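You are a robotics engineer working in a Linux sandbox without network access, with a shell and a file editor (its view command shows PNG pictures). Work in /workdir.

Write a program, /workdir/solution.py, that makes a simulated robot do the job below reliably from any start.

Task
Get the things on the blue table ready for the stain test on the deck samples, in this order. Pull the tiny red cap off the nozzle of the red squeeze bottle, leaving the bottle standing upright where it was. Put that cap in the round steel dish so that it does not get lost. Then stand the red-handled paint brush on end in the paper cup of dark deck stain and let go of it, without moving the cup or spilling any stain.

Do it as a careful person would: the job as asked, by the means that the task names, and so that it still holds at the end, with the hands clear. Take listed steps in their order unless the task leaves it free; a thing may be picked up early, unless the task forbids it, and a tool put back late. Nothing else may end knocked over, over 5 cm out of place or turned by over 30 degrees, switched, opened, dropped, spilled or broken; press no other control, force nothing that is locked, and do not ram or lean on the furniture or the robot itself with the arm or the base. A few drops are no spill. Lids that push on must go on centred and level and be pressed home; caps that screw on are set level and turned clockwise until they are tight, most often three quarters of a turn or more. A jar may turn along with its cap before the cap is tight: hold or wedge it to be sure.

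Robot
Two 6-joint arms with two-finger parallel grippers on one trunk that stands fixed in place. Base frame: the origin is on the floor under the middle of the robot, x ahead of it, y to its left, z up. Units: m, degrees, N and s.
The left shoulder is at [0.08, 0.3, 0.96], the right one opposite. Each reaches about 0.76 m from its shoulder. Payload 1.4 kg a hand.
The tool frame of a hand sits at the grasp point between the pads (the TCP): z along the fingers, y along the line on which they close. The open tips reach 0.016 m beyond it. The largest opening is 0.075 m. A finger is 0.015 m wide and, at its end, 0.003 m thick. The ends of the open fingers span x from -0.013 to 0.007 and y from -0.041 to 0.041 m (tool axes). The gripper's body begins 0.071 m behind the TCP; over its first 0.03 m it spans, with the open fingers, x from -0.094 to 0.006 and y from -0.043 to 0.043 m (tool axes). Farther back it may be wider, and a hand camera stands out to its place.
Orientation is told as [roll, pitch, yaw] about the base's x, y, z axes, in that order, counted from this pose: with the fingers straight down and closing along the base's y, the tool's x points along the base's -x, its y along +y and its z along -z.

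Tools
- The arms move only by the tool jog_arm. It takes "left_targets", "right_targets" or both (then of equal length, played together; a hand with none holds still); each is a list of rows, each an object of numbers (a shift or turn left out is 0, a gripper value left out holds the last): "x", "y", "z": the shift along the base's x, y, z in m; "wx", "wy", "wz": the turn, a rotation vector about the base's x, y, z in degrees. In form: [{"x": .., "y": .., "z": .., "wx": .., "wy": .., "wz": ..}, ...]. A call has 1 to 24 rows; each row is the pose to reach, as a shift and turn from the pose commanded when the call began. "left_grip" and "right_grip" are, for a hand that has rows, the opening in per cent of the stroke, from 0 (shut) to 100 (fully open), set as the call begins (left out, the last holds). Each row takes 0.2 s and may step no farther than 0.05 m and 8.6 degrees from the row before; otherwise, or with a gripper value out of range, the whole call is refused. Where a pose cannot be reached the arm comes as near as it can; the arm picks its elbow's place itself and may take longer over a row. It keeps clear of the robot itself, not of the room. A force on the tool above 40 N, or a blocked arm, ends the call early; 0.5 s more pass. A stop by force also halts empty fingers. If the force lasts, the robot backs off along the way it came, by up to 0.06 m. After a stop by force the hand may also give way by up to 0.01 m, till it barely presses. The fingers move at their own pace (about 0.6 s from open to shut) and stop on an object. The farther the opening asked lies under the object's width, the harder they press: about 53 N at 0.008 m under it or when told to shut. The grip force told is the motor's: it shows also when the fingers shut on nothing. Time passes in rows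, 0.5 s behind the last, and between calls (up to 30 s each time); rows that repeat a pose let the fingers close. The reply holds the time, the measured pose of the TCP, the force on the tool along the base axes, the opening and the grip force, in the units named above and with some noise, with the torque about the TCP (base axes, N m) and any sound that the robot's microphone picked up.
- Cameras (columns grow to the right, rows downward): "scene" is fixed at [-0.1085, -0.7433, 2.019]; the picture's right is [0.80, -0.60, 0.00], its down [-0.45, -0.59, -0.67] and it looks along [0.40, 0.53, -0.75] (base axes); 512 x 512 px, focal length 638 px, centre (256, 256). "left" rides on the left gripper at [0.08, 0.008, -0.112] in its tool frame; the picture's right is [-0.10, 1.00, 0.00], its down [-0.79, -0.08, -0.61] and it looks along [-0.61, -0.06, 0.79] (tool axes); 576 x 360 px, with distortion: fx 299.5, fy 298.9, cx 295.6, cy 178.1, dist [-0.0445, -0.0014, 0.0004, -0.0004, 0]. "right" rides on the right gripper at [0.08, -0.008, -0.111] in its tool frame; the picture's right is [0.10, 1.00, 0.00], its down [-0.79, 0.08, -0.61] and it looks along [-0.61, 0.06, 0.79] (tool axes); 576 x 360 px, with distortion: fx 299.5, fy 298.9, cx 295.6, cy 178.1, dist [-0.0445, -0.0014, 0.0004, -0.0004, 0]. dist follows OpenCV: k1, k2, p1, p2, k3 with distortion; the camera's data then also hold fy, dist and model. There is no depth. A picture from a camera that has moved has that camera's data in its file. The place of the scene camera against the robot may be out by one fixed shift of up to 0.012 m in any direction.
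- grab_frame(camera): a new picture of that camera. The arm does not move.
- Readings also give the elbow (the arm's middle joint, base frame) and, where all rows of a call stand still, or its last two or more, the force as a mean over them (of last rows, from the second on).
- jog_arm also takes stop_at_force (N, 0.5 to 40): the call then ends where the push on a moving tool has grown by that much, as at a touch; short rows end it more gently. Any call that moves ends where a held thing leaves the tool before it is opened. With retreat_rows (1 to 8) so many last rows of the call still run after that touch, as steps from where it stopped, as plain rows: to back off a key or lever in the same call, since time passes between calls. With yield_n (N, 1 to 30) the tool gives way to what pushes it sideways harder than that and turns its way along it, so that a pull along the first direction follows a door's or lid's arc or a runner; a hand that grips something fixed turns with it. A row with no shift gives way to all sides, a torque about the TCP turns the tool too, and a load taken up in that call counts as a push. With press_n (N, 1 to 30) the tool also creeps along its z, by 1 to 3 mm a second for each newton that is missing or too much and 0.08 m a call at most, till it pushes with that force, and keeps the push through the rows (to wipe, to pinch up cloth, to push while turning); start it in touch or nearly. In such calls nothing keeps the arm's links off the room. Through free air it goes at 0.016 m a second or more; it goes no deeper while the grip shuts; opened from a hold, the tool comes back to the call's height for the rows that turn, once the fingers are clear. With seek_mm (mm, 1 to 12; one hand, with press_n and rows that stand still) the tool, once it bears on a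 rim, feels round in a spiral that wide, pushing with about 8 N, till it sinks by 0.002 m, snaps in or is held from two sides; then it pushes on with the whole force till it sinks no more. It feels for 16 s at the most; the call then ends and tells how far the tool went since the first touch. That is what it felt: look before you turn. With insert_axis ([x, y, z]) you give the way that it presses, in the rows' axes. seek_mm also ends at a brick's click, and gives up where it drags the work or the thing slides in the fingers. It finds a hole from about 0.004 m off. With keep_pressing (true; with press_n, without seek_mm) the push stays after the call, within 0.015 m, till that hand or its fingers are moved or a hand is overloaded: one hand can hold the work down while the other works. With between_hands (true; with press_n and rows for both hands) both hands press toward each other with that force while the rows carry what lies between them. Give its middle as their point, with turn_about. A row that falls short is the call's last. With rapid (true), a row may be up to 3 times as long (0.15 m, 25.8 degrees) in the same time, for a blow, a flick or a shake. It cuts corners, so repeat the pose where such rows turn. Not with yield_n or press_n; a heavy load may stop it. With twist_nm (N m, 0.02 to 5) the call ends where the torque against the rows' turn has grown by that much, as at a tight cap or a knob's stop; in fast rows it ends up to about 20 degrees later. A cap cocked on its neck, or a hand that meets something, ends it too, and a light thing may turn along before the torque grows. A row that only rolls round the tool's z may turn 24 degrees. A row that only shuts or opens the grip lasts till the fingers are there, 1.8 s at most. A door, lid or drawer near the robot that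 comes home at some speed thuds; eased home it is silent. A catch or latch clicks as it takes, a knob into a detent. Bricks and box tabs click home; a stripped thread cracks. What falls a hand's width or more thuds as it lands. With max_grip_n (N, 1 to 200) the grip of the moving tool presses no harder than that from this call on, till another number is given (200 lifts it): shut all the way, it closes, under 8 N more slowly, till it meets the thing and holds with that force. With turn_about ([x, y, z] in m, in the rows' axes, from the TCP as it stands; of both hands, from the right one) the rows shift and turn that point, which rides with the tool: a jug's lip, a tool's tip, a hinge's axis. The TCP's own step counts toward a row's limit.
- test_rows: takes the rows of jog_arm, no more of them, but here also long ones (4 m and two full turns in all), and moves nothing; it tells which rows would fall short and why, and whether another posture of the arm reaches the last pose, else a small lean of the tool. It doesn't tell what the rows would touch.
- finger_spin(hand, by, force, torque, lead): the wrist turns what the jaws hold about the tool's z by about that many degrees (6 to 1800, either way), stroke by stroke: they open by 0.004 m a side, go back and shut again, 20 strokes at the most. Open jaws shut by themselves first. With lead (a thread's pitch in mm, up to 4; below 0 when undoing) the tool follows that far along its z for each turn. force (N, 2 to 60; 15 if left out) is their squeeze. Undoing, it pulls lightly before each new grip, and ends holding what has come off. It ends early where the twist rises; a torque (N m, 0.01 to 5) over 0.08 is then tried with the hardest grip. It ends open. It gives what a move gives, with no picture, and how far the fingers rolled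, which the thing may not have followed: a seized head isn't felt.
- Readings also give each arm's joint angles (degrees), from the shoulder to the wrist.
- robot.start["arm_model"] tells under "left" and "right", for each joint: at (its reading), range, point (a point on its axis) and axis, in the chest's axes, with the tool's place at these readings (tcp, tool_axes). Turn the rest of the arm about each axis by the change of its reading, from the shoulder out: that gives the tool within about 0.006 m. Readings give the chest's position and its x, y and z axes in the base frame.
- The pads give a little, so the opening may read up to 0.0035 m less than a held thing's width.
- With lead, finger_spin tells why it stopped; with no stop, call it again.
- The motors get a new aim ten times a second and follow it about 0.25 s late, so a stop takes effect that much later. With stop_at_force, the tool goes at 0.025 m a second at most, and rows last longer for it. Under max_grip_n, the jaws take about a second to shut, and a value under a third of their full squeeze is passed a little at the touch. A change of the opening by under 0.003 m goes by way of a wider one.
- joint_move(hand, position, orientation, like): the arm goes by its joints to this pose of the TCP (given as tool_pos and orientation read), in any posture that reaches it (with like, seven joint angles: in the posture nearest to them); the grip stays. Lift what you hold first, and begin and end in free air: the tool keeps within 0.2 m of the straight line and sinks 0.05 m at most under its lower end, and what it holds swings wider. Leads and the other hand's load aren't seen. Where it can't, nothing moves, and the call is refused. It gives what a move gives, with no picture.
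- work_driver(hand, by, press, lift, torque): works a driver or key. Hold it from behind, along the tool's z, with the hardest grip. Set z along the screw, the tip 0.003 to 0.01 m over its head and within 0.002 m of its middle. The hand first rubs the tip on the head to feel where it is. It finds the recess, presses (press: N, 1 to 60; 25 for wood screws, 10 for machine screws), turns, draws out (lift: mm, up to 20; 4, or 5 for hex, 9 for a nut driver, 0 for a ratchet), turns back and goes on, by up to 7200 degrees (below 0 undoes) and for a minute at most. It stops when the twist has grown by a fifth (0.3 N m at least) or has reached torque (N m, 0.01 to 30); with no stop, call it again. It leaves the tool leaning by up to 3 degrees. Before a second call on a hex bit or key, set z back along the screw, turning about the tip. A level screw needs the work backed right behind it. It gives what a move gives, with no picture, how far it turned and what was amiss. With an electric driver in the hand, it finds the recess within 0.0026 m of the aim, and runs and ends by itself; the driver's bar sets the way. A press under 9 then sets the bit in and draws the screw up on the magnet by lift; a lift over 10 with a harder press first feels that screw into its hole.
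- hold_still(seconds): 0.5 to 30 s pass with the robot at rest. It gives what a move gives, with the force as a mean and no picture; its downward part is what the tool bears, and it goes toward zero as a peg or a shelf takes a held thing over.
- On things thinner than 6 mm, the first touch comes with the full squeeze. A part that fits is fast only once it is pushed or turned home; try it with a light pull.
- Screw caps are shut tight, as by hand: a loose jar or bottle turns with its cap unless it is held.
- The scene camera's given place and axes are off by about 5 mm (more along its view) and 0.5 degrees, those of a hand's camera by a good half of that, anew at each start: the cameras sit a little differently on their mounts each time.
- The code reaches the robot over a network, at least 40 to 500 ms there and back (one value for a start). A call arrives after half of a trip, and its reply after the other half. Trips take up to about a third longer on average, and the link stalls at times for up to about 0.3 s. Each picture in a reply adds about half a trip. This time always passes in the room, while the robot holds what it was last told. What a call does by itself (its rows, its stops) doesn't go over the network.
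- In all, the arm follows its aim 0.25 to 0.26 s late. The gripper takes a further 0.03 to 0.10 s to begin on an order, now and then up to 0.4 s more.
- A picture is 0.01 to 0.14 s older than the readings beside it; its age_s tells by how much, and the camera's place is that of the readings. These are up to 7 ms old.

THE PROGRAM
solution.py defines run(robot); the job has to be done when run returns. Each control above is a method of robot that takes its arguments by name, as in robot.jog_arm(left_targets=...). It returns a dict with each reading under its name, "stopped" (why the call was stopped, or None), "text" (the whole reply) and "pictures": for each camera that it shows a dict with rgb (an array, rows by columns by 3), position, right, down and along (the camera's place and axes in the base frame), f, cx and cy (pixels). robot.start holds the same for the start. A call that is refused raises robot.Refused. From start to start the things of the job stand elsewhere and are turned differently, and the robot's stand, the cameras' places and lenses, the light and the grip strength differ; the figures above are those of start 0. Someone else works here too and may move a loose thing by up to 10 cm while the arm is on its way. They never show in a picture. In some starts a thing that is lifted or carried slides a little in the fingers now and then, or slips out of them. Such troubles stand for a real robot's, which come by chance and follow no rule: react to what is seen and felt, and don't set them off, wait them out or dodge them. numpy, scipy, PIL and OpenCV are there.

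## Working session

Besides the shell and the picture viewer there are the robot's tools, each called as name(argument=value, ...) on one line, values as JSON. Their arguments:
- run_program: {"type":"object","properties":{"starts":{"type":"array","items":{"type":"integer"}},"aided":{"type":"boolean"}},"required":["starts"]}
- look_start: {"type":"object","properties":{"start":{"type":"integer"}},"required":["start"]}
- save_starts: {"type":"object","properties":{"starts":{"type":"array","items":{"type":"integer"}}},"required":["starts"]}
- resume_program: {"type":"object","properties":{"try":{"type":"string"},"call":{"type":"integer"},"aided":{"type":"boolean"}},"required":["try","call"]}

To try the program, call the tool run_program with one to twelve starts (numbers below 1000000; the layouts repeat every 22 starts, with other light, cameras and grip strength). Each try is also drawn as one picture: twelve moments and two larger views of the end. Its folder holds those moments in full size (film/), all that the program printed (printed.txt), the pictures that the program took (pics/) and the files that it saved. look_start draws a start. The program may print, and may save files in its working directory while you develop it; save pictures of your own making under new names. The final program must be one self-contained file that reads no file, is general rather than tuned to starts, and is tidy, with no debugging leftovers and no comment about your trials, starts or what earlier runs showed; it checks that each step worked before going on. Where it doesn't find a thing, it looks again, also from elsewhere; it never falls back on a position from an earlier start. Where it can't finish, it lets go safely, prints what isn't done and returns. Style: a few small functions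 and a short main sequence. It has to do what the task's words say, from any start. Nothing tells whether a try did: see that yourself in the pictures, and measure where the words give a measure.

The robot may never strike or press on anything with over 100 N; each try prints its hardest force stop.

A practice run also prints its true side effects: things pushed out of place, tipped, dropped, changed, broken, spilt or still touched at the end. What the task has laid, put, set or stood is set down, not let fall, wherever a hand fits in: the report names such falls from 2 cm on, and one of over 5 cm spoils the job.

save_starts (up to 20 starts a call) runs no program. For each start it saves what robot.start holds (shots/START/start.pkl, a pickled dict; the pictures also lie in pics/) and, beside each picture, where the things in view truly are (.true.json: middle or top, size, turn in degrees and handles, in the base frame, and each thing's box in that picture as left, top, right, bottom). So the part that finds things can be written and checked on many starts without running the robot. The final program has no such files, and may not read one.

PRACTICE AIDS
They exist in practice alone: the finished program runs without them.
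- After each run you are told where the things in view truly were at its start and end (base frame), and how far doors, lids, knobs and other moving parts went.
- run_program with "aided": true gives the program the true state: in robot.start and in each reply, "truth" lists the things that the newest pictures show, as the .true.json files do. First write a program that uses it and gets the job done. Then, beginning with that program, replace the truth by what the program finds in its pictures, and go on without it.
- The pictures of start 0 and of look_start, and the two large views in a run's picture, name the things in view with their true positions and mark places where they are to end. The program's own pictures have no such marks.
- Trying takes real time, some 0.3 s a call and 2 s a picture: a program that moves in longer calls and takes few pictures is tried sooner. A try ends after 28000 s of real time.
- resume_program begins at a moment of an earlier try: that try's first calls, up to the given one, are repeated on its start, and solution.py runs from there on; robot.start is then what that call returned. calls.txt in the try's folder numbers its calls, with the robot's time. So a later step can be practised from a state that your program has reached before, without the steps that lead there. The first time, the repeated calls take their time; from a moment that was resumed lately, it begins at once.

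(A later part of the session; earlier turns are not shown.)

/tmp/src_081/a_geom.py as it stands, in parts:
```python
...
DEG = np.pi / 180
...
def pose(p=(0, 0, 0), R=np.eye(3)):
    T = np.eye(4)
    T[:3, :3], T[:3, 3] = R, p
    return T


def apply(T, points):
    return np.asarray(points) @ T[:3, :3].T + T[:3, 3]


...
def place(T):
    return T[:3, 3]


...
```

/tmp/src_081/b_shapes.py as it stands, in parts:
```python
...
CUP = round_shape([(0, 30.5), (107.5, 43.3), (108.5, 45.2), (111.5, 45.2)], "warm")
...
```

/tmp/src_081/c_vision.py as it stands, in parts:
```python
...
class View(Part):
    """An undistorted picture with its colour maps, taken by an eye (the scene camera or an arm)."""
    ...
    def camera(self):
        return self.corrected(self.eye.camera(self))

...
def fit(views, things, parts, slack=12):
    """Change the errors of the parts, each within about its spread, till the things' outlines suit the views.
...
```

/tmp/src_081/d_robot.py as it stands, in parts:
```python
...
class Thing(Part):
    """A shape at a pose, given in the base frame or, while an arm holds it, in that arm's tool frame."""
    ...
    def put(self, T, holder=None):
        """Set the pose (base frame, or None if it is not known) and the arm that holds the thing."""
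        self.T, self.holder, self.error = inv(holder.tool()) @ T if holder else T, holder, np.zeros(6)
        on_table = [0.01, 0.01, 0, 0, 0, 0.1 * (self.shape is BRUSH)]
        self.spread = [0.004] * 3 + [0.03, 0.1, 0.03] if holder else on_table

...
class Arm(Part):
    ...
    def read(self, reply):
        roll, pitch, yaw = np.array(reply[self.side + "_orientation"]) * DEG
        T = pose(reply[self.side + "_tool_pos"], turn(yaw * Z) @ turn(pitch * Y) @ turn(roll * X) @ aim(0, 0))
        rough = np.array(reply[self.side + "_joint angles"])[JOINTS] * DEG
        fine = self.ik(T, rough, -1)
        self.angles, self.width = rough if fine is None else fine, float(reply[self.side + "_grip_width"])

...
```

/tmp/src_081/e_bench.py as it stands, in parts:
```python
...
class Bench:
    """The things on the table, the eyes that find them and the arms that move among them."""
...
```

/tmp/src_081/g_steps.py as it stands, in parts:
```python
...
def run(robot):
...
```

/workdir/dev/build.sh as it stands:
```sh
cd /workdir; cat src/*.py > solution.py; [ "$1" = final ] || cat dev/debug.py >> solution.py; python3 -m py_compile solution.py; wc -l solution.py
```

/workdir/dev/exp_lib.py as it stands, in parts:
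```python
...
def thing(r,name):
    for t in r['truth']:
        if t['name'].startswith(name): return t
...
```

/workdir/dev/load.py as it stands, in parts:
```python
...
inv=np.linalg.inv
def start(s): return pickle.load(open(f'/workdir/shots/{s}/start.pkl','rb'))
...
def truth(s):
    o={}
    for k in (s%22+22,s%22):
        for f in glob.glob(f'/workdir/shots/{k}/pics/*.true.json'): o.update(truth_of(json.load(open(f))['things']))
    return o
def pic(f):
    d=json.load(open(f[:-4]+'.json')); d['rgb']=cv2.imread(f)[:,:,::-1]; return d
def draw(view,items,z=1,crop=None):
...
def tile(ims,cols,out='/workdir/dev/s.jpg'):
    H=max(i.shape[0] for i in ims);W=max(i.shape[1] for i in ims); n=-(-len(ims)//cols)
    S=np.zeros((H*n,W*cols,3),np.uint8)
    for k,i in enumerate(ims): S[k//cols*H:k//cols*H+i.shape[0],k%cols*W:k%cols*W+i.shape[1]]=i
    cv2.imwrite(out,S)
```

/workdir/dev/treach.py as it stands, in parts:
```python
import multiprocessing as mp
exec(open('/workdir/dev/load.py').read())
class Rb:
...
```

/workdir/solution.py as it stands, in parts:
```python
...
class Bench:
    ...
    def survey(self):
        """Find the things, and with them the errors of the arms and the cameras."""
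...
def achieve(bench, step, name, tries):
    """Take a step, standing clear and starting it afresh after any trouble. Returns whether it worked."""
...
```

View /workdir/runs/081_start192/film.png

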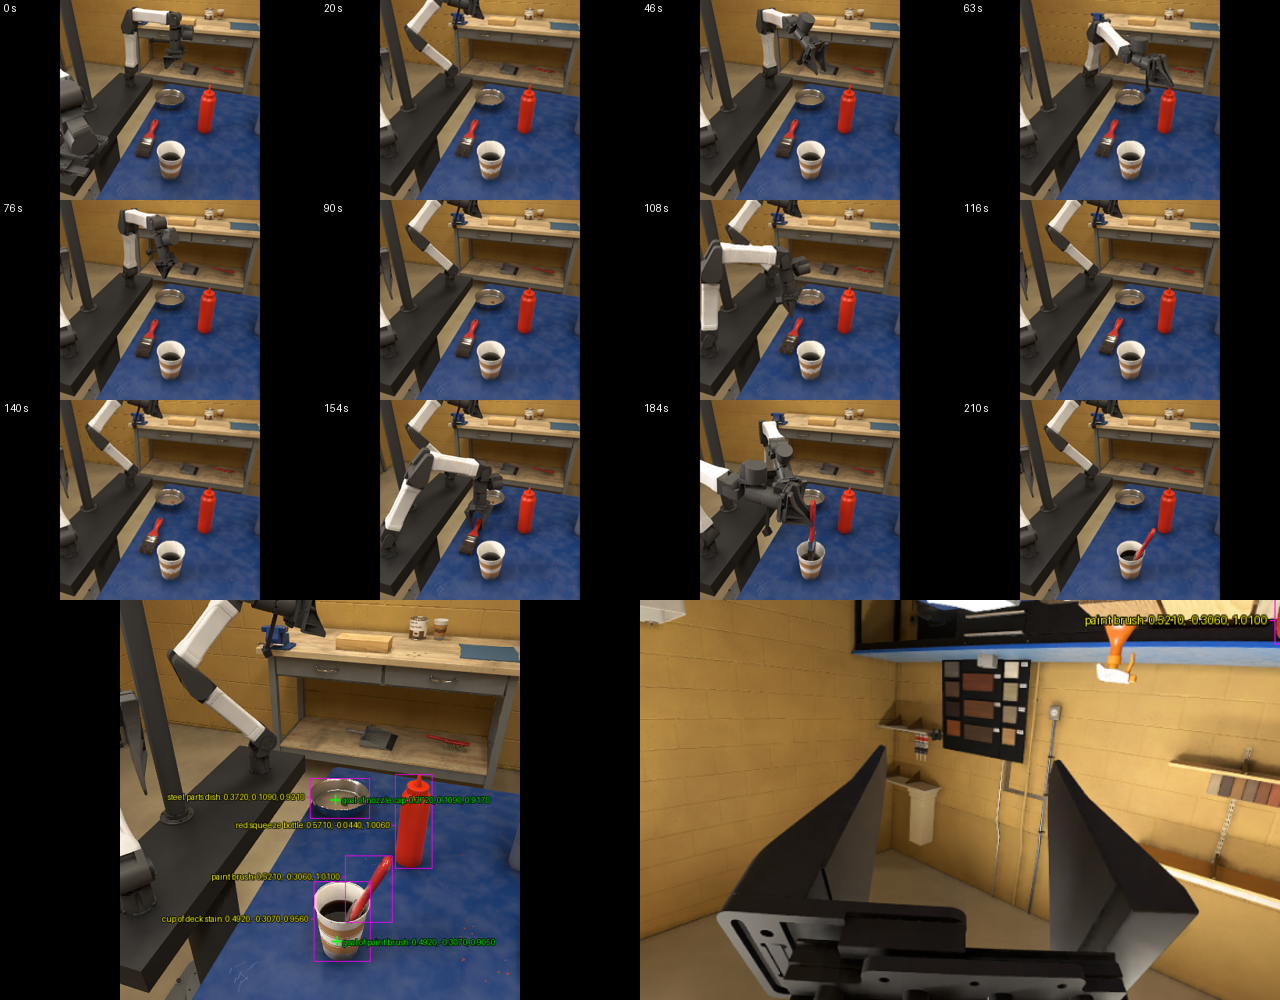

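```bash
cd /workdir && cat > dev/cuptrack.py <<'E'
exec(open('/workdir/dev/load.py').read())
class Rb:
    def __init__(s,k): s.start=start(k)
d=sys.argv[1]; k=int(d.split('start')[1]); b=Bench(Rb(k%22)); tr=truth(k)
for t in b.things: t.put(tr.get(t.name))
fs=sorted(glob.glob(d+'/pics/*_scene.png')); v=View(pic(fs[1]),b.scene); fit([v],[b.bottle,b.dish,b.cup],[b.scene],24); print(place(tr['cup']))
for f in fs[8:]:
    v=View(pic(f),b.scene); b.cup.put(tr['cup']); s=fit([v],[b.cup],[b.cup]); print(f[-13:],s.round(2),(b.cup.error[:2]*1000).round(1))
E
python3 dev/cuptrack.py runs/081_start186; tail -48 runs/081_start186/calls.txt | tr '\n' ';'; ls runs/081_start186/pics | grep png | tail -24 | tr '\n' ' '; echo; python3 dev/cuptrack.py runs/081_start191 | (head -2; tail -1); tail -90 runs/081_start192/calls.txt | tr '\n' ';';  ls runs/081_start192/pics | grep png | tail -50 | tr '\n' ' '
```

```text
[ 0.578 -0.197  0.9  ]
063_scene.png [[1.]] [ 0.1 -0. ]
066_scene.png [[1.]] [0.1 0. ]
073_scene.png [[1.]] [0.1 0. ]
075_scene.png [[1.]] [0.1 0. ]
076_scene.png [[1.]] [0.1 0. ]
081_scene.png [[1.]] [0.1 0. ]
084_scene.png [[1.]] [ 0.1 -0. ]
087_scene.png [[1.]] [ 0.1 -0.1]
091_scene.png [[1.]] [ 0. -0.]
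099_scene.png [[0.96]] [ 0.1 -0.1]
106_scene.png [[0.95]] [ 0.1 -0.1]
110_scene.png [[0.94]] [ 0.2 -0.2]
116_scene.png [[0.92]] [ 0.2 -0.2]
122_scene.png [[0.85]] [ 1.  -1.7]
133_scene.png [[0.96]] [ 2.3 -4.9]
73 92.8 s grab_frame;74 94.3 s jog_arm;75 94.3 s grab_frame;76 94.4 s grab_frame;77 95.5 s jog_arm;78 97.1 s jog_arm;79 98.8 s jog_arm;80 98.9 s grab_frame;81 104.4 s jog_arm;82 106.3 s jog_arm;83 108.0 s jog_arm;84 113.6 s jog_arm;85 113.6 s grab_frame;86 113.7 s grab_frame;87 113.9 s grab_frame;88 115.2 s jog_arm;89 115.9 s jog_arm;90 116.7 s jog_arm;91 117.4 s jog_arm;92 117.5 s grab_frame;93 117.6 s grab_frame;94 117.7 s grab_frame;95 119.8 s jog_arm;96 119.9 s grab_frame;97 120.0 s grab_frame;98 120.1 s grab_frame;99 122.1 s jog_arm;100 123.0 s jog_arm;101 123.8 s jog_arm;102 123.8 s grab_frame;103 123.9 s grab_frame;104 124.0 s grab_frame;105 126.6 s jog_arm;106 127.3 s jog_arm;107 128.1 s jog_arm;108 128.1 s grab_frame;109 128.2 s grab_frame;110 128.3 s grab_frame;111 129.6 s jog_arm;112 130.3 s jog_arm;113 131.0 s jog_arm;114 132.8 s jog_arm;115 134.5 s jog_arm;116 136.3 s jog_arm;117 139.8 s jog_arm;118 139.9 s grab_frame;119 140.0 s grab_frame;120 145.8 s jog_arm;080_right.png 081_scene.png 083_right.png 084_scene.png 086_right.png 087_scene.png 091_scene.png 098_left.png 099_scene.png 100_right.png 105_left.png 106_scene.png 107_right.png 109_left.png 110_scene.png 111_right.png 115_left.png 116_scene.png 117_right.png 121_left.png 122_scene.png 123_right.png 132_left.png 133_scene.png 
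64 89.5 s jog_arm;65 89.8 s grab_frame;66 90.2 s grab_frame;67 92.4 s jog_arm;68 97.5 s jog_arm;69 97.7 s grab_frame;70 97.9 s grab_frame;71 99.9 s jog_arm;72 100.1 s grab_frame;73 100.3 s grab_frame;74 101.6 s jog_arm;75 101.8 s grab_frame;76 102.0 s grab_frame;77 103.5 s jog_arm;78 105.2 s jog_arm;79 107.6 s jog_arm;80 108.4 s jog_arm;81 110.1 s jog_arm;82 115.2 s jog_arm;83 115.4 s grab_frame;84 115.7 s grab_frame;85 115.9 s grab_frame;86 116.2 s grab_frame;87 119.6 s jog_arm;88 119.7 s grab_frame;89 121.7 s jog_arm;90 121.9 s grab_frame;91 124.3 s jog_arm;92 124.4 s grab_frame;93 128.2 s jog_arm;94 131.4 s jog_arm;95 131.6 s grab_frame;96 133.6 s jog_arm;97 133.7 s grab_frame;98 136.3 s jog_arm;99 136.4 s grab_frame;100 140.2 s jog_arm;101 143.9 s jog_arm;102 148.8 s jog_arm;103 149.0 s grab_frame;104 149.3 s grab_frame;105 151.3 s jog_arm;106 151.5 s grab_frame;107 151.7 s grab_frame;108 153.0 s jog_arm;109 154.0 s jog_arm;110 154.1 s grab_frame;111 154.3 s grab_frame;112 155.4 s jog_arm;113 156.3 s jog_arm;114 158.0 s jog_arm;115 159.9 s jog_arm;116 160.0 s grab_frame;117 165.7 s jog_arm;118 167.8 s jog_arm;119 169.4 s jog_arm;120 175.1 s jog_arm;121 176.5 s jog_arm;122 176.7 s grab_frame;123 176.9 s grab_frame;124 177.3 s grab_frame;125 179.0 s jog_arm;126 179.2 s grab_frame;127 179.4 s grab_frame;128 179.7 s grab_frame;129 182.1 s jog_arm;130 183.1 s jog_arm;131 183.2 s grab_frame;132 183.7 s grab_frame;133 183.9 s grab_frame;134 186.1 s jog_arm;135 187.0 s jog_arm;136 187.9 s jog_arm;137 188.1 s grab_frame;138 188.3 s grab_frame;139 188.6 s grab_frame;140 191.2 s jog_arm;141 192.1 s jog_arm;142 192.3 s grab_frame;143 192.5 s grab_frame;144 192.8 s grab_frame;145 194.2 s jog_arm;146 195.0 s jog_arm;147 196.9 s jog_arm;148 198.8 s jog_arm;149 201.7 s jog_arm;150 201.9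 s grab_frame;151 202.1 s grab_frame;152 208.2 s jog_arm;153 209.7 s jog_arm;052_left.png 059_left.png 060_scene.png 061_scene.png 063_left.png 064_scene.png 071_left.png 072_scene.png 074_scene.png 075_scene.png 079_right.png 080_scene.png 082_right.png 083_scene.png 085_right.png 086_scene.png 095_scene.png 096_scene.png 097_scene.png 098_scene.png 100_left.png 102_left.png 105_left.png 109_right.png 111_right.png 113_right.png 119_right.png 120_scene.png 122_right.png 123_scene.png 126_right.png 127_scene.png 132_scene.png 139_left.png 140_scene.png 141_right.png 143_left.png 144_scene.png 145_right.png 148_left.png 149_scene.png 150_right.png 154_left.png 155_scene.png 156_right.png 159_left.png 160_scene.png 161_right.png 167_left.png 168_scene.png Traceback (most recent call last):
  File "/workdir/dev/cuptrack.py", line 6, in <module>
    fs=sorted(glob.glob(d+'/pics/*_scene.png')); v=View(pic(fs[1]),b.scene); fit([v],[b.bottle,b.dish,b.cup],[b.scene],24); print(place(tr['cup']))
                                                                             ~~~^^^^^^^^^^^^^^^^^^^^^^^^^^^^^^^^^^^^^^^^^^
  File "/workdir/src/c_vision.py", line 235, in fit
    starts = [T for view in views for T in align(view, things, slack)]
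                                           ~~~~~^^^^^^^^^^^^^^^^^^^^^
  File "/workdir/src/c_vision.py", line 201, in align
    poses = [inv(view.camera()) @ thing.pose() for thing in things]
                                  ~~~~~~~~~~^^
  File "/workdir/src/d_robot.py", line 29, in pose
    return self.holder.tool() @ self.local() if self.holder else self.local()
                                                                 ~~~~~~~~~~^^
  File "/workdir/src/d_robot.py", line 26, in local
    return self.corrected(self.T)
           ~~~~~~~~~~~~~~^^^^^^^^
  File "/workdir/src/c_vision.py", line 14, in corrected
    return nudge(T, self.error[:3], self.error[3:])
  File "/workdir/src/a_geom.py", line 44, in nudge
    about = T[:3, 3] if about is None else about
            ~^^^^^^^
TypeError: 'NoneType' object is not subscriptable
```

```bash
cd /workdir/runs/081_start186/pics && python3 - <<'E'
import cv2,numpy as np,json
def at(n,p,h,z):
    d=json.load(open(n[:-4]+'.json')); v=np.array(p)-d['position']; u=np.array([v@np.array(d['right']),v@np.array(d['down'])])/(v@np.array(d['along']))*d['f']+[d['cx'],d['cy']]
    c=cv2.getRectSubPix(cv2.imread(n),(h,h),tuple(np.rint(u))); c=cv2.resize(c,(z,z),interpolation=cv2.INTER_CUBIC); cv2.putText(c,n,(5,20),0,0.6,(0,255,255),2); return c
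p=[.578,-.197,1.02]
a=np.hstack([at(n+'_left.png',p,220,330) for n in ['109','115','121','132']])
b=np.hstack([at(n+'_scene.png',p,120,330) for n in ['110','116','122','133']])
r=np.hstack([cv2.resize(cv2.imread(n+'_right.png')[:330,130:460],(330,330)) for n in ['107','111','117','123']])
cv2.imwrite('/workdir/dev/s.png',np.vstack([a,b,r]))
E
cd /workdir; cat dev/dip.py; sh dev/build.sh
```

```text
import glob,re,sys
for d in sorted(glob.glob(sys.argv[1])):
    L=[l for l in open(d+'/trace.txt') if 'dip_brush' in l]
    cup=[l for l in L if "watch/locate ['cup']" in l]; br=[l for l in L if "dip_brush/locate ['brush']" in l]; mv=[l for l in L if 'dip_brush right calls' in l or 'dip_brush left calls' in l]
    print(d[5:],'cup',[re.search(r'\[\[(.*?)\]',l)[1] for l in cup],'dxy',[round(sum(float(x)**2 for x in re.search(r'd \[\[(.*?)\]\]',l)[1].split(','))**.5,1) for l in cup],'br',[re.search(r'\[\[(.*?)\]',l)[1] for l in br],'dz',[float(re.search(r'd \[\[(.*?)\]\]',l)[1].split(',')[2]) for l in br],'miss',[float(re.search(r'miss \[(.*?)\]',l)[1].split()[2]) for l in mv],[re.search(r'lead \[(.*?)\]',l)[1].split()[2] for l in L if 'lead' in l])
1316 solution.py
```

View /workdir/dev/s.png

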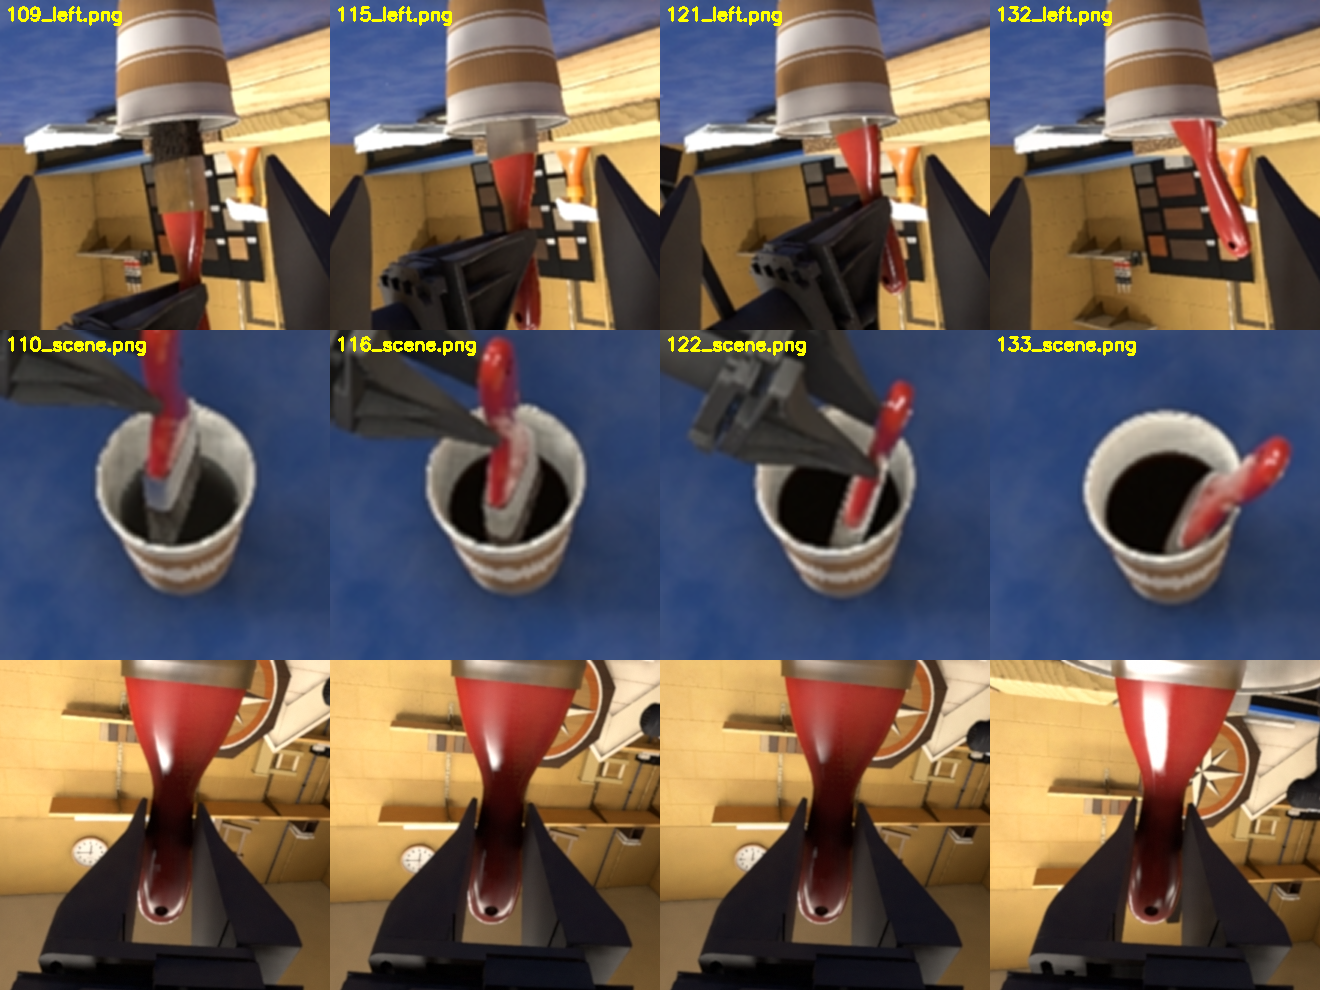

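run_program(starts=[186])

```text
start 186: the program ran to its end; ended at 146 s after 120 calls; force stops 0; side effects: none; picture: runs/082_start186/film.png
truly, at the start (base frame, m): red squeeze bottle middle [0.704, 0.296, 1.006], turned -103.0 degrees; nozzle cap middle [0.704, 0.296, 1.119], turned -103.0 degrees; steel parts dish middle [0.525, 0.231, 0.921], turned 172.0 degrees; paint brush middle [0.377, -0.138, 0.908], turned 105.0 degrees; stain cup top [0.578, -0.197, 0.905], turned -7.0 degrees; cup of deck stain middle [0.578, -0.197, 0.956], turned -7.0 degrees
truly, at the end (base frame, m): red squeeze bottle middle [0.704, 0.296, 1.006], turned -103.0 degrees; steel parts dish middle [0.525, 0.231, 0.921], turned 172.0 degrees; paint brush middle [0.61, -0.199, 1.009], turned -172.0 degrees; stain cup top [0.581, -0.203, 0.905], turned -8.0 degrees
truly, parts that move: drill chuck turns from 0 (shut) to 360 (open) degrees: 0 at the start, 0 to 0 on the way, 0 at the end; drill direction switch slides from 0 (shut) to 6 (open) mm: 0 at the start, 0 to 0 on the way, 0 at the end; drill clutch ring turns from 0 (shut) to 330 (open) degrees: 210 at the start, 210 to 210 on the way, 210 at the end; drill trigger slides from 0 (shut) to 8 (open) mm: -0 at the start, -0 to -0 on the way, -0 at the end
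All done.
```

```bash
cd /workdir && cp /tmp/solution_081.py solution.py; grep -E "survey \[|calibrate|dip_brush" runs/082_start186/trace.txt | cut -c1-420; python3 - <<'E'
import json
for n in ['109_left','110_scene']:
    print(json.load(open(f'/workdir/runs/081_start186/pics/{n}.json')))
E
python3 dev/cuptrack.py runs/082_start186 | tail -7
```

```text
5 survey/look_around/calibrate ['finger', 'finger'] [[0.78, 0.87]] d [[0.0, 0.0, 0.0], [0.0, 0.0, 0.0]] [-1.1 -0.3  4.8]
13 survey/look_around/calibrate ['finger', 'finger'] [[0.74, 0.82]] d [[0.0, 0.0, 0.0], [0.0, 0.0, 0.0]] [ 0.  -1.9  1.4]
19 survey ['bottle', 'dish', 'cup', 'brush'] [[1.0, 1.0, 1.0, 0.89], [1.0, 0.99, 0.82, 0.92], [0.99, 1.0, 0.84, 0.28], [0.0, 0.45, 0.83, 0.94], [1.0, 0.53, 0.89, 0.77], [0.71, 1.0, 0.87, 0.86], [1.0, 1.0, 0.82, 0.76]] d [[8.0, -30.3, 0.0], [9.9, -27.1, 0.0], [1.6, -23.6, 0.0], [5.0, -20.6, 0.0]] [ 1.7 -1.7  0.5 -2.7  0.4 -0.3] [ 0.5  1.1  0.1  1.8  0.7 -4. ] [ -9.6 -21.2  -5. ] [0.7107, 0.2845, 1.0284] [0.5313, 0.223
81 stand_brush/dip_brush/refresh/locate ['bottle'] [[1.0]] d [[-0.0, 0.0, 0.0]]
81 stand_brush/dip_brush/refresh/locate ['dish'] [[1.0]] d [[-0.0, -0.2, 0.0]]
81 stand_brush/dip_brush/refresh/locate ['cup'] [[1.0]] d [[-0.0, -0.0, 0.0]]
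84 stand_brush/dip_brush left grip 0.075 0.0747 0.2
87 stand_brush/dip_brush/watch/locate ['cup'] [[0.88], [0.96]] d [[0.1, -0.0, 0.0]] [ 1.4 -1.6  2.  -3.4  0.2 -0.7]
88 stand_brush/dip_brush/locate ['brush'] [[0.76], [0.75], [0.86]] d [[3.1, -0.6, -10.7]] [ 0.   1.2  0.3  1.2  1.9 -3.4] (array([ 0.8, -0.9,  3.1]), array([-0.7, -0.3, -0.3]))
93 stand_brush/dip_brush right calls 5 miss [1.  0.7 2. ] [0.  0.2 0.1] F [4.6, 0.3, 2.2] t 118.8 w 0.0244
95 stand_brush/dip_brush/watch/locate ['cup'] [[0.88], [0.95]] d [[0.2, 0.4, 0.0]]
96 stand_brush/dip_brush/locate ['brush'] [[0.72], [0.68], [0.85]] d [[1.6, -1.0, -0.1]] [-0.1  1.3  0.4  0.7  2.  -3.6] (array([ 0.7, -1.1,  3.5]), array([-0.6, -0.4, -0.4]))
97 stand_brush/dip_brush right calls 1 miss [-1.3 -0.5 -0.1] [-0.1 -0.1 -0.2] F [5.1, -0.2, 2.8] t 121.2 w 0.0244
99 stand_brush/dip_brush/watch/locate ['cup'] [[0.82], [0.94]] d [[0.1, -0.1, 0.0]]
100 stand_brush/dip_brush/locate ['brush'] [[0.58], [0.77], [0.86]] d [[0.8, 0.3, 1.5]] [-0.1  1.3  0.5  0.5  2.  -3.3] (array([-0.1, -0.7,  3.7]), array([-1. , -0.2, -0.3]))
102 stand_brush/dip_brush right calls 2 miss [-0.9  0.7  1.1] [ 0.3 -0.4  0.1] F [-1.0, -0.7, 1.7] t 124.4 w 0.0244
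104 stand_brush/dip_brush/watch/locate ['cup'] [[0.81], [0.92]] d [[-0.0, -0.1, 0.0]]
105 stand_brush/dip_brush/locate ['brush'] [[0.54], [0.77], [0.86]] d [[0.5, 1.5, -0.6]] [ 0.1  1.5  0.3  0.5  2.  -3.3] (array([-0. , -0.8,  3. ]), array([-0.6,  0. , -0.3]))
108 stand_brush/dip_brush right calls 3 miss [ 0.   1.3 -0.5] [0.3 0.2 0.3] F [2.8, 1.4, 2.7] t 128.6 w 0.0244
110 stand_brush/dip_brush/watch/locate ['cup'] [[0.88], [0.85]] d [[0.3, -0.8, 0.0]]
111 stand_brush/dip_brush/locate ['brush'] [[0.7], [0.95], [0.88]] d [[-0.6, 0.2, 1.7]] [ 0.1  1.3  0.4  0.6  2.  -3.5] (array([-0.1, -0.8,  1.8]), array([-1.3,  0.5, -0.4]))
113 stand_brush/dip_brush right calls 2 miss [ 0.9 -0.1  1.7] [ 0.  -0.1  0.1] F [-2.3, 1.4, 0.2] t 131.1 w 0.0244
114 stand_brush/dip_brush/let_go relax lead [ -1.5  -6.6 -15.5] [-0.9  1.9 -1. ] moved [-0.1  2.   1.5]
115 stand_brush/dip_brush/let_go right grip 0.075 0.0748 0.2
116 stand_brush/dip_brush right calls 1 miss [5.2 0.2 6.2] [ 0.1 -1.1 -0.1] F [3.9, 0.4, 1.9] t 136.4 w 0.0748
119 stand_brush/dip_brush/watch/locate ['cup'] [[0.82], [0.95]] d [[1.7, -5.3, 0.0]] [ 1.5 -1.6  2.  -3.5  0.3 -0.9]
{'position': [0.3434, 0.032, 1.0559], 'right': [0.7275, 0.6828, 0.0669], 'down': [-0.0455, -0.0493, 0.9977], 'along': [0.6845, -0.729, -0.0048], 'f': 299.5, 'cx': 295.6, 'cy': 178.1, 'fy': 298.9, 'dist': [-0.0445, -0.0014, 0.0004, -0.0004, 0], 'model': 'radial', 'age_s': 0.039}
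{'position': [0.8215, -0.4818, 1.8776], 'right': [0.8574, 0.5147, 0.0], 'down': [0.4092, -0.6817, -0.6065], 'along': [-0.3122, 0.52, -0.7951], 'f': 579.2, 'cx': 256.0, 'cy': 256.0, 'age_s': 0.086}
092_scene.png [[1.]] [ 0. -0.]
100_scene.png [[0.95]] [ 0.2 -0.1]
108_scene.png [[0.95]] [ 0.1 -0.1]
112_scene.png [[0.94]] [ 0.2 -0.2]
117_scene.png [[0.92]] [ 0.3 -0.2]
123_scene.png [[0.84]] [ 0.8 -1.2]
133_scene.png [[0.96]] [ 2.5 -6. ]
```

```bash
cd /workdir && grep -ln "log.pkl" dev/*.py; ls runs/*/log.pkl | wc -l; ls runs/*/log.pkl | sed 's/_start.*//' | uniq -c | tail -30 | tr '\n' ' '; cat > dev/replay.py <<'E'
# exec after load.py: Replay(run) feeds a debug run's replies back
class Replay:
    class Refused(Exception): pass
    class End(BaseException): pass
    def __init__(s,d):
        s.log=pickle.load(open(d+'/log.pkl','rb')); s.n=0
        s.files=[f for f in sorted(glob.glob(d+'/pics/*.png')) if not os.path.basename(f).startswith('000')]
        s.start=s.log[0][2]
        for c,p in s.start['pictures'].items(): p['rgb']=cv2.imread(f'{d}/pics/000_{c}.png')[:,:,::-1]
        grabs=[r for n,k,r in s.log if n=='grab_frame']; assert len(grabs)==len(s.files),(len(grabs),len(s.files))
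        for r,f in zip(grabs,s.files):
            for c,p in r['pictures'].items(): assert c in f; p['file']=f
    def __getattr__(s,name):
        def call(**k):
            s.n+=1
            if s.n>=len(s.log): raise s.End()
            n,kk,r=s.log[s.n]
            if n!=name or k.get('camera')!=kk.get('camera'): raise s.End((s.n,n,name))
            for p in r.get('pictures',{}).values():
                if 'file' in p: p['rgb']=cv2.imread(p['file'])[:,:,::-1]
            return r
        return call
E
cat > dev/t186.py <<'E'
exec(open('/workdir/dev/load.py').read()); exec(open('/workdir/dev/replay.py').read())
np.set_printoptions(precision=1)
_loc=Bench.locate; ims=[]; saved=[]
def locate(b,thing,views,arm=None):
    r=_loc(b,thing,views,arm)
    if thing is b.brush and thing.holder:
        c=place(b.cup.pose())
        def show(T): return f'tip {(place(T)-c)*1000} neck {(apply(T,.15*Z)-c)*1000} tilt {T[:2,2]/DEG}'
        print('est ',show(thing.pose()))
        free=Thing('b',thing.shape,thing.pose()); free.spread=[.02]*3+[.1]*3
        for i in range(2): s=fit(views[:2],[free],[free],4)
        print('free',show(free.pose()),s.ravel())
        for v in views[:2]: ims.append(draw(v,[(thing.shape,inv(v.camera())@thing.pose()),(CUP,inv(v.camera())@b.cup.pose())],3 if v.eye is b.scene else 2,(330,520)))
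    return r
Bench.locate=locate
try: run(Replay(sys.argv[1]))
except Replay.End as e: print('end',e)
tile(ims[0::2]+ims[1::2],5)
E
python3 dev/t186.py runs/082_start186
```

```text
dev/band.py
dev/debug.py
dev/exp_lib.py
dev/lead.py
dev/steps.py
dev/t2.py
dev/t5.py
109
      1 runs/004       1 runs/005       3 runs/006       1 runs/007       4 runs/012      12 runs/021      11 runs/033       6 runs/036       6 runs/037       6 runs/038      12 runs/039       4 runs/042       1 runs/056       1 runs/057       1 runs/058      12 runs/059      12 runs/060       1 runs/061       1 runs/062       1 runs/063       1 runs/064       2 runs/077       1 runs/078       1 runs/079       6 runs/080       1 runs/082 est  tip [ -7.2  -0.3 123.4] neck [ -0.4   1.4 273.3] tilt [2.6 0.7]
free tip [ -2.4  -5.1 123.4] neck [  0.    0.7 273.3] tilt [0.9 2.2] [0.8 0.8]
est  tip [  2.9  -0.9 126.5] neck [  2.2  -0.4 276.5] tilt [-0.3  0.2]
free tip [  6.5  -5.2 126.7] neck [  2.5  -1.1 276.6] tilt [-1.5  1.5] [0.7 0.7]
est  tip [ 0.   1.1 81.2] neck [ -0.3   0.3 231.2] tilt [-0.1 -0.3]
free tip [ 5.  -3.3 80.8] neck [  0.9  -1.  230.8] tilt [-1.6  0.9] [0.6 0.8]
est  tip [-0.   3.2 41. ] neck [ -0.3   2.5 191. ] tilt [-0.1 -0.3]
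free tip [-0.5  3.9 41. ] neck [ -0.4   2.8 191. ] tilt [ 0.1 -0.4] [0.6 0.8]
est  tip [-1.9  2.3 23. ] neck [ 27.5   7.6 170. ] tilt [11.2  2. ]
free tip [ 0.5 -0.7 23. ] neck [ 27.8   7.6 170.2] tilt [10.4  3.2] [0.7 0.9]
All done.
```

View /workdir/dev/s.jpg

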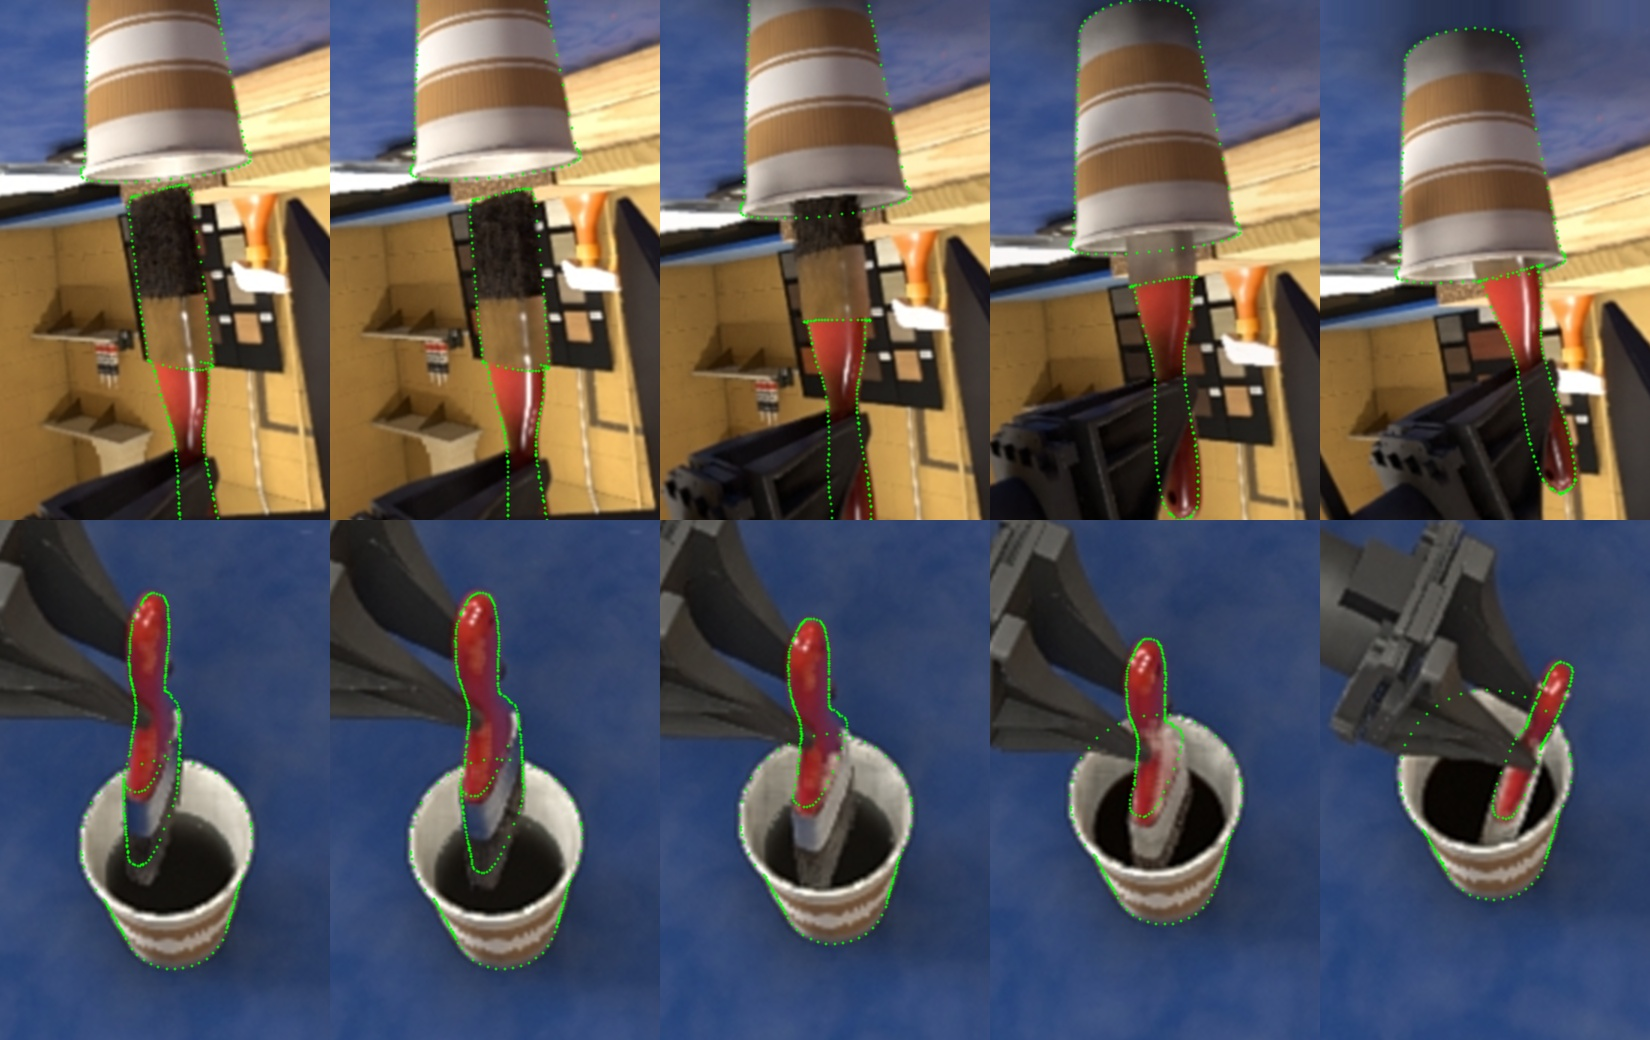

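```bash
cd /workdir && python3 - <<'E'
import json,glob
f=sorted(glob.glob('shots/10/pics/*scene.true.json')+glob.glob('shots/32/pics/*scene.true.json'))[0]
for t in json.load(open(f))['things']: print(t)
E
grep -l truth runs/*/solution.py | head -5; ls runs/00[4-7]*/pics | grep true | head -3
python3 - <<'E'
import json,glob,numpy as np
A=[]
for d in sorted(glob.glob('/workdir/runs/0[5-8]*_start*')):
    k=int(d.split('start')[1])
    if k<145: continue
    p=json.load(open(d+'/pics/000_scene.json')); A.append((k,p['position'],round(np.degrees(np.arctan2(p['along'][1],p['along'][0])))))
for a in sorted(set((k,tuple(np.round(p,2).tolist()),z) for k,p,z in A)): print(a,end=' ')
E
```

```text
{'name': 'red squeeze bottle', 'centre': [0.704, 0.296, 1.006], 'size': [0.057, 0.057, 0.213], 'yaw': -103.0, 'tilt': 0, 'foot_top_z': [0.9, 1.113], 'box': [354, 383, 423, 512]}
{'name': 'nozzle cap', 'centre': [0.704, 0.296, 1.119], 'size': [0.009, 0.009, 0.012], 'yaw': -103.0, 'tilt': 0, 'foot_top_z': [1.113, 1.125], 'box': [393, 369, 403, 384]}
{'name': 'steel parts dish', 'centre': [0.525, 0.231, 0.921], 'size': [0.15, 0.146, 0.042], 'yaw': 172.0, 'tilt': 0, 'foot_top_z': [0.9, 0.942], 'box': [310, 363, 427, 448]}
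{'name': 'paint brush', 'centre': [0.377, -0.138, 0.908], 'size': [0.22, 0.051, 0.017], 'yaw': 105.0, 'tilt': 0, 'foot_top_z': [0.9, 0.917], 'handles': [[0.394, -0.2, 0.908]], 'box': [114, 295, 244, 322]}
{'name': 'stain cup', 'top': [0.578, -0.197, 0.905], 'size': [0.042, 0.042], 'yaw': -7.0}
{'name': 'cup of deck stain', 'centre': [0.578, -0.197, 0.956], 'size': [0.09, 0.088, 0.112], 'yaw': -7.0, 'tilt': 0, 'foot_top_z': [0.9, 1.012], 'box': [36, 285, 101, 377]}
runs/004_start1/solution.py
runs/005_start1/solution.py
runs/006_start0/solution.py
runs/006_start7/solution.py
runs/006_start8/solution.pyls: cannot access 'runs/00[4-7]*/pics': No such file or directory
Traceback (most recent call last):
  File "<stdin>", line 6, in <module>
FileNotFoundError: [Errno 2] No such file or directory: '/workdir/runs/053_start2007/pics/000_scene.json'
```

```bash
cd /workdir && cat > dev/hook_dip.py <<'E'

def _run(robot):
    bench = Bench(robot)
    bench.survey()
    print(achieve(bench, stand_brush, "stand", 4))
E
sh dev/build.sh; cat dev/hook_dip.py >> solution.py; python3 - <<'E'
import json,glob,numpy as np,os
A=set()
for d in sorted(glob.glob('/workdir/runs/0[5-8]*_start*')):
    k=int(d.split('start')[1])
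    if not os.path.exists(d+'/pics/000_scene.json'): continue
    p=json.load(open(d+'/pics/000_scene.json')); A.add((round(np.degrees(np.arctan2(p['along'][1],p['along'][0]))),k))
print(sorted(A))
E
```

```text
1316 solution.py
[(-169, 18), (-161, 165), (-161, 168), (-160, 190), (-156, 10), (-156, 173), (-155, 164), (-145, 152), (-144, 11), (-144, 20), (-131, 179), (-126, 153), (-121, 150), (-121, 156), (-118, 157), (-117, 151), (-117, 189), (-116, 167), (-108, 21), (-106, 5), (-58, 17), (27, 14), (36, 159), (42, 188), (50, 194), (53, 0), (56, 193), (57, 174), (57, 182), (60, 3), (60, 178), (62, 19), (65, 180), (81, 145), (86, 4), (87, 175), (90, 176), (91, 187), (99, 155), (101, 162), (102, 16), (103, 166), (104, 191), (107, 172), (107, 192), (110, 12), (116, 160), (117, 8), (121, 186), (122, 183), (122, 184), (123, 169), (124, 148), (125, 161), (127, 154), (128, 1), (136, 146), (136, 171), (136, 177), (139, 181), (140, 158), (142, 7), (147, 15), (148, 6), (152, 147), (170, 149), (176, 170)]
```

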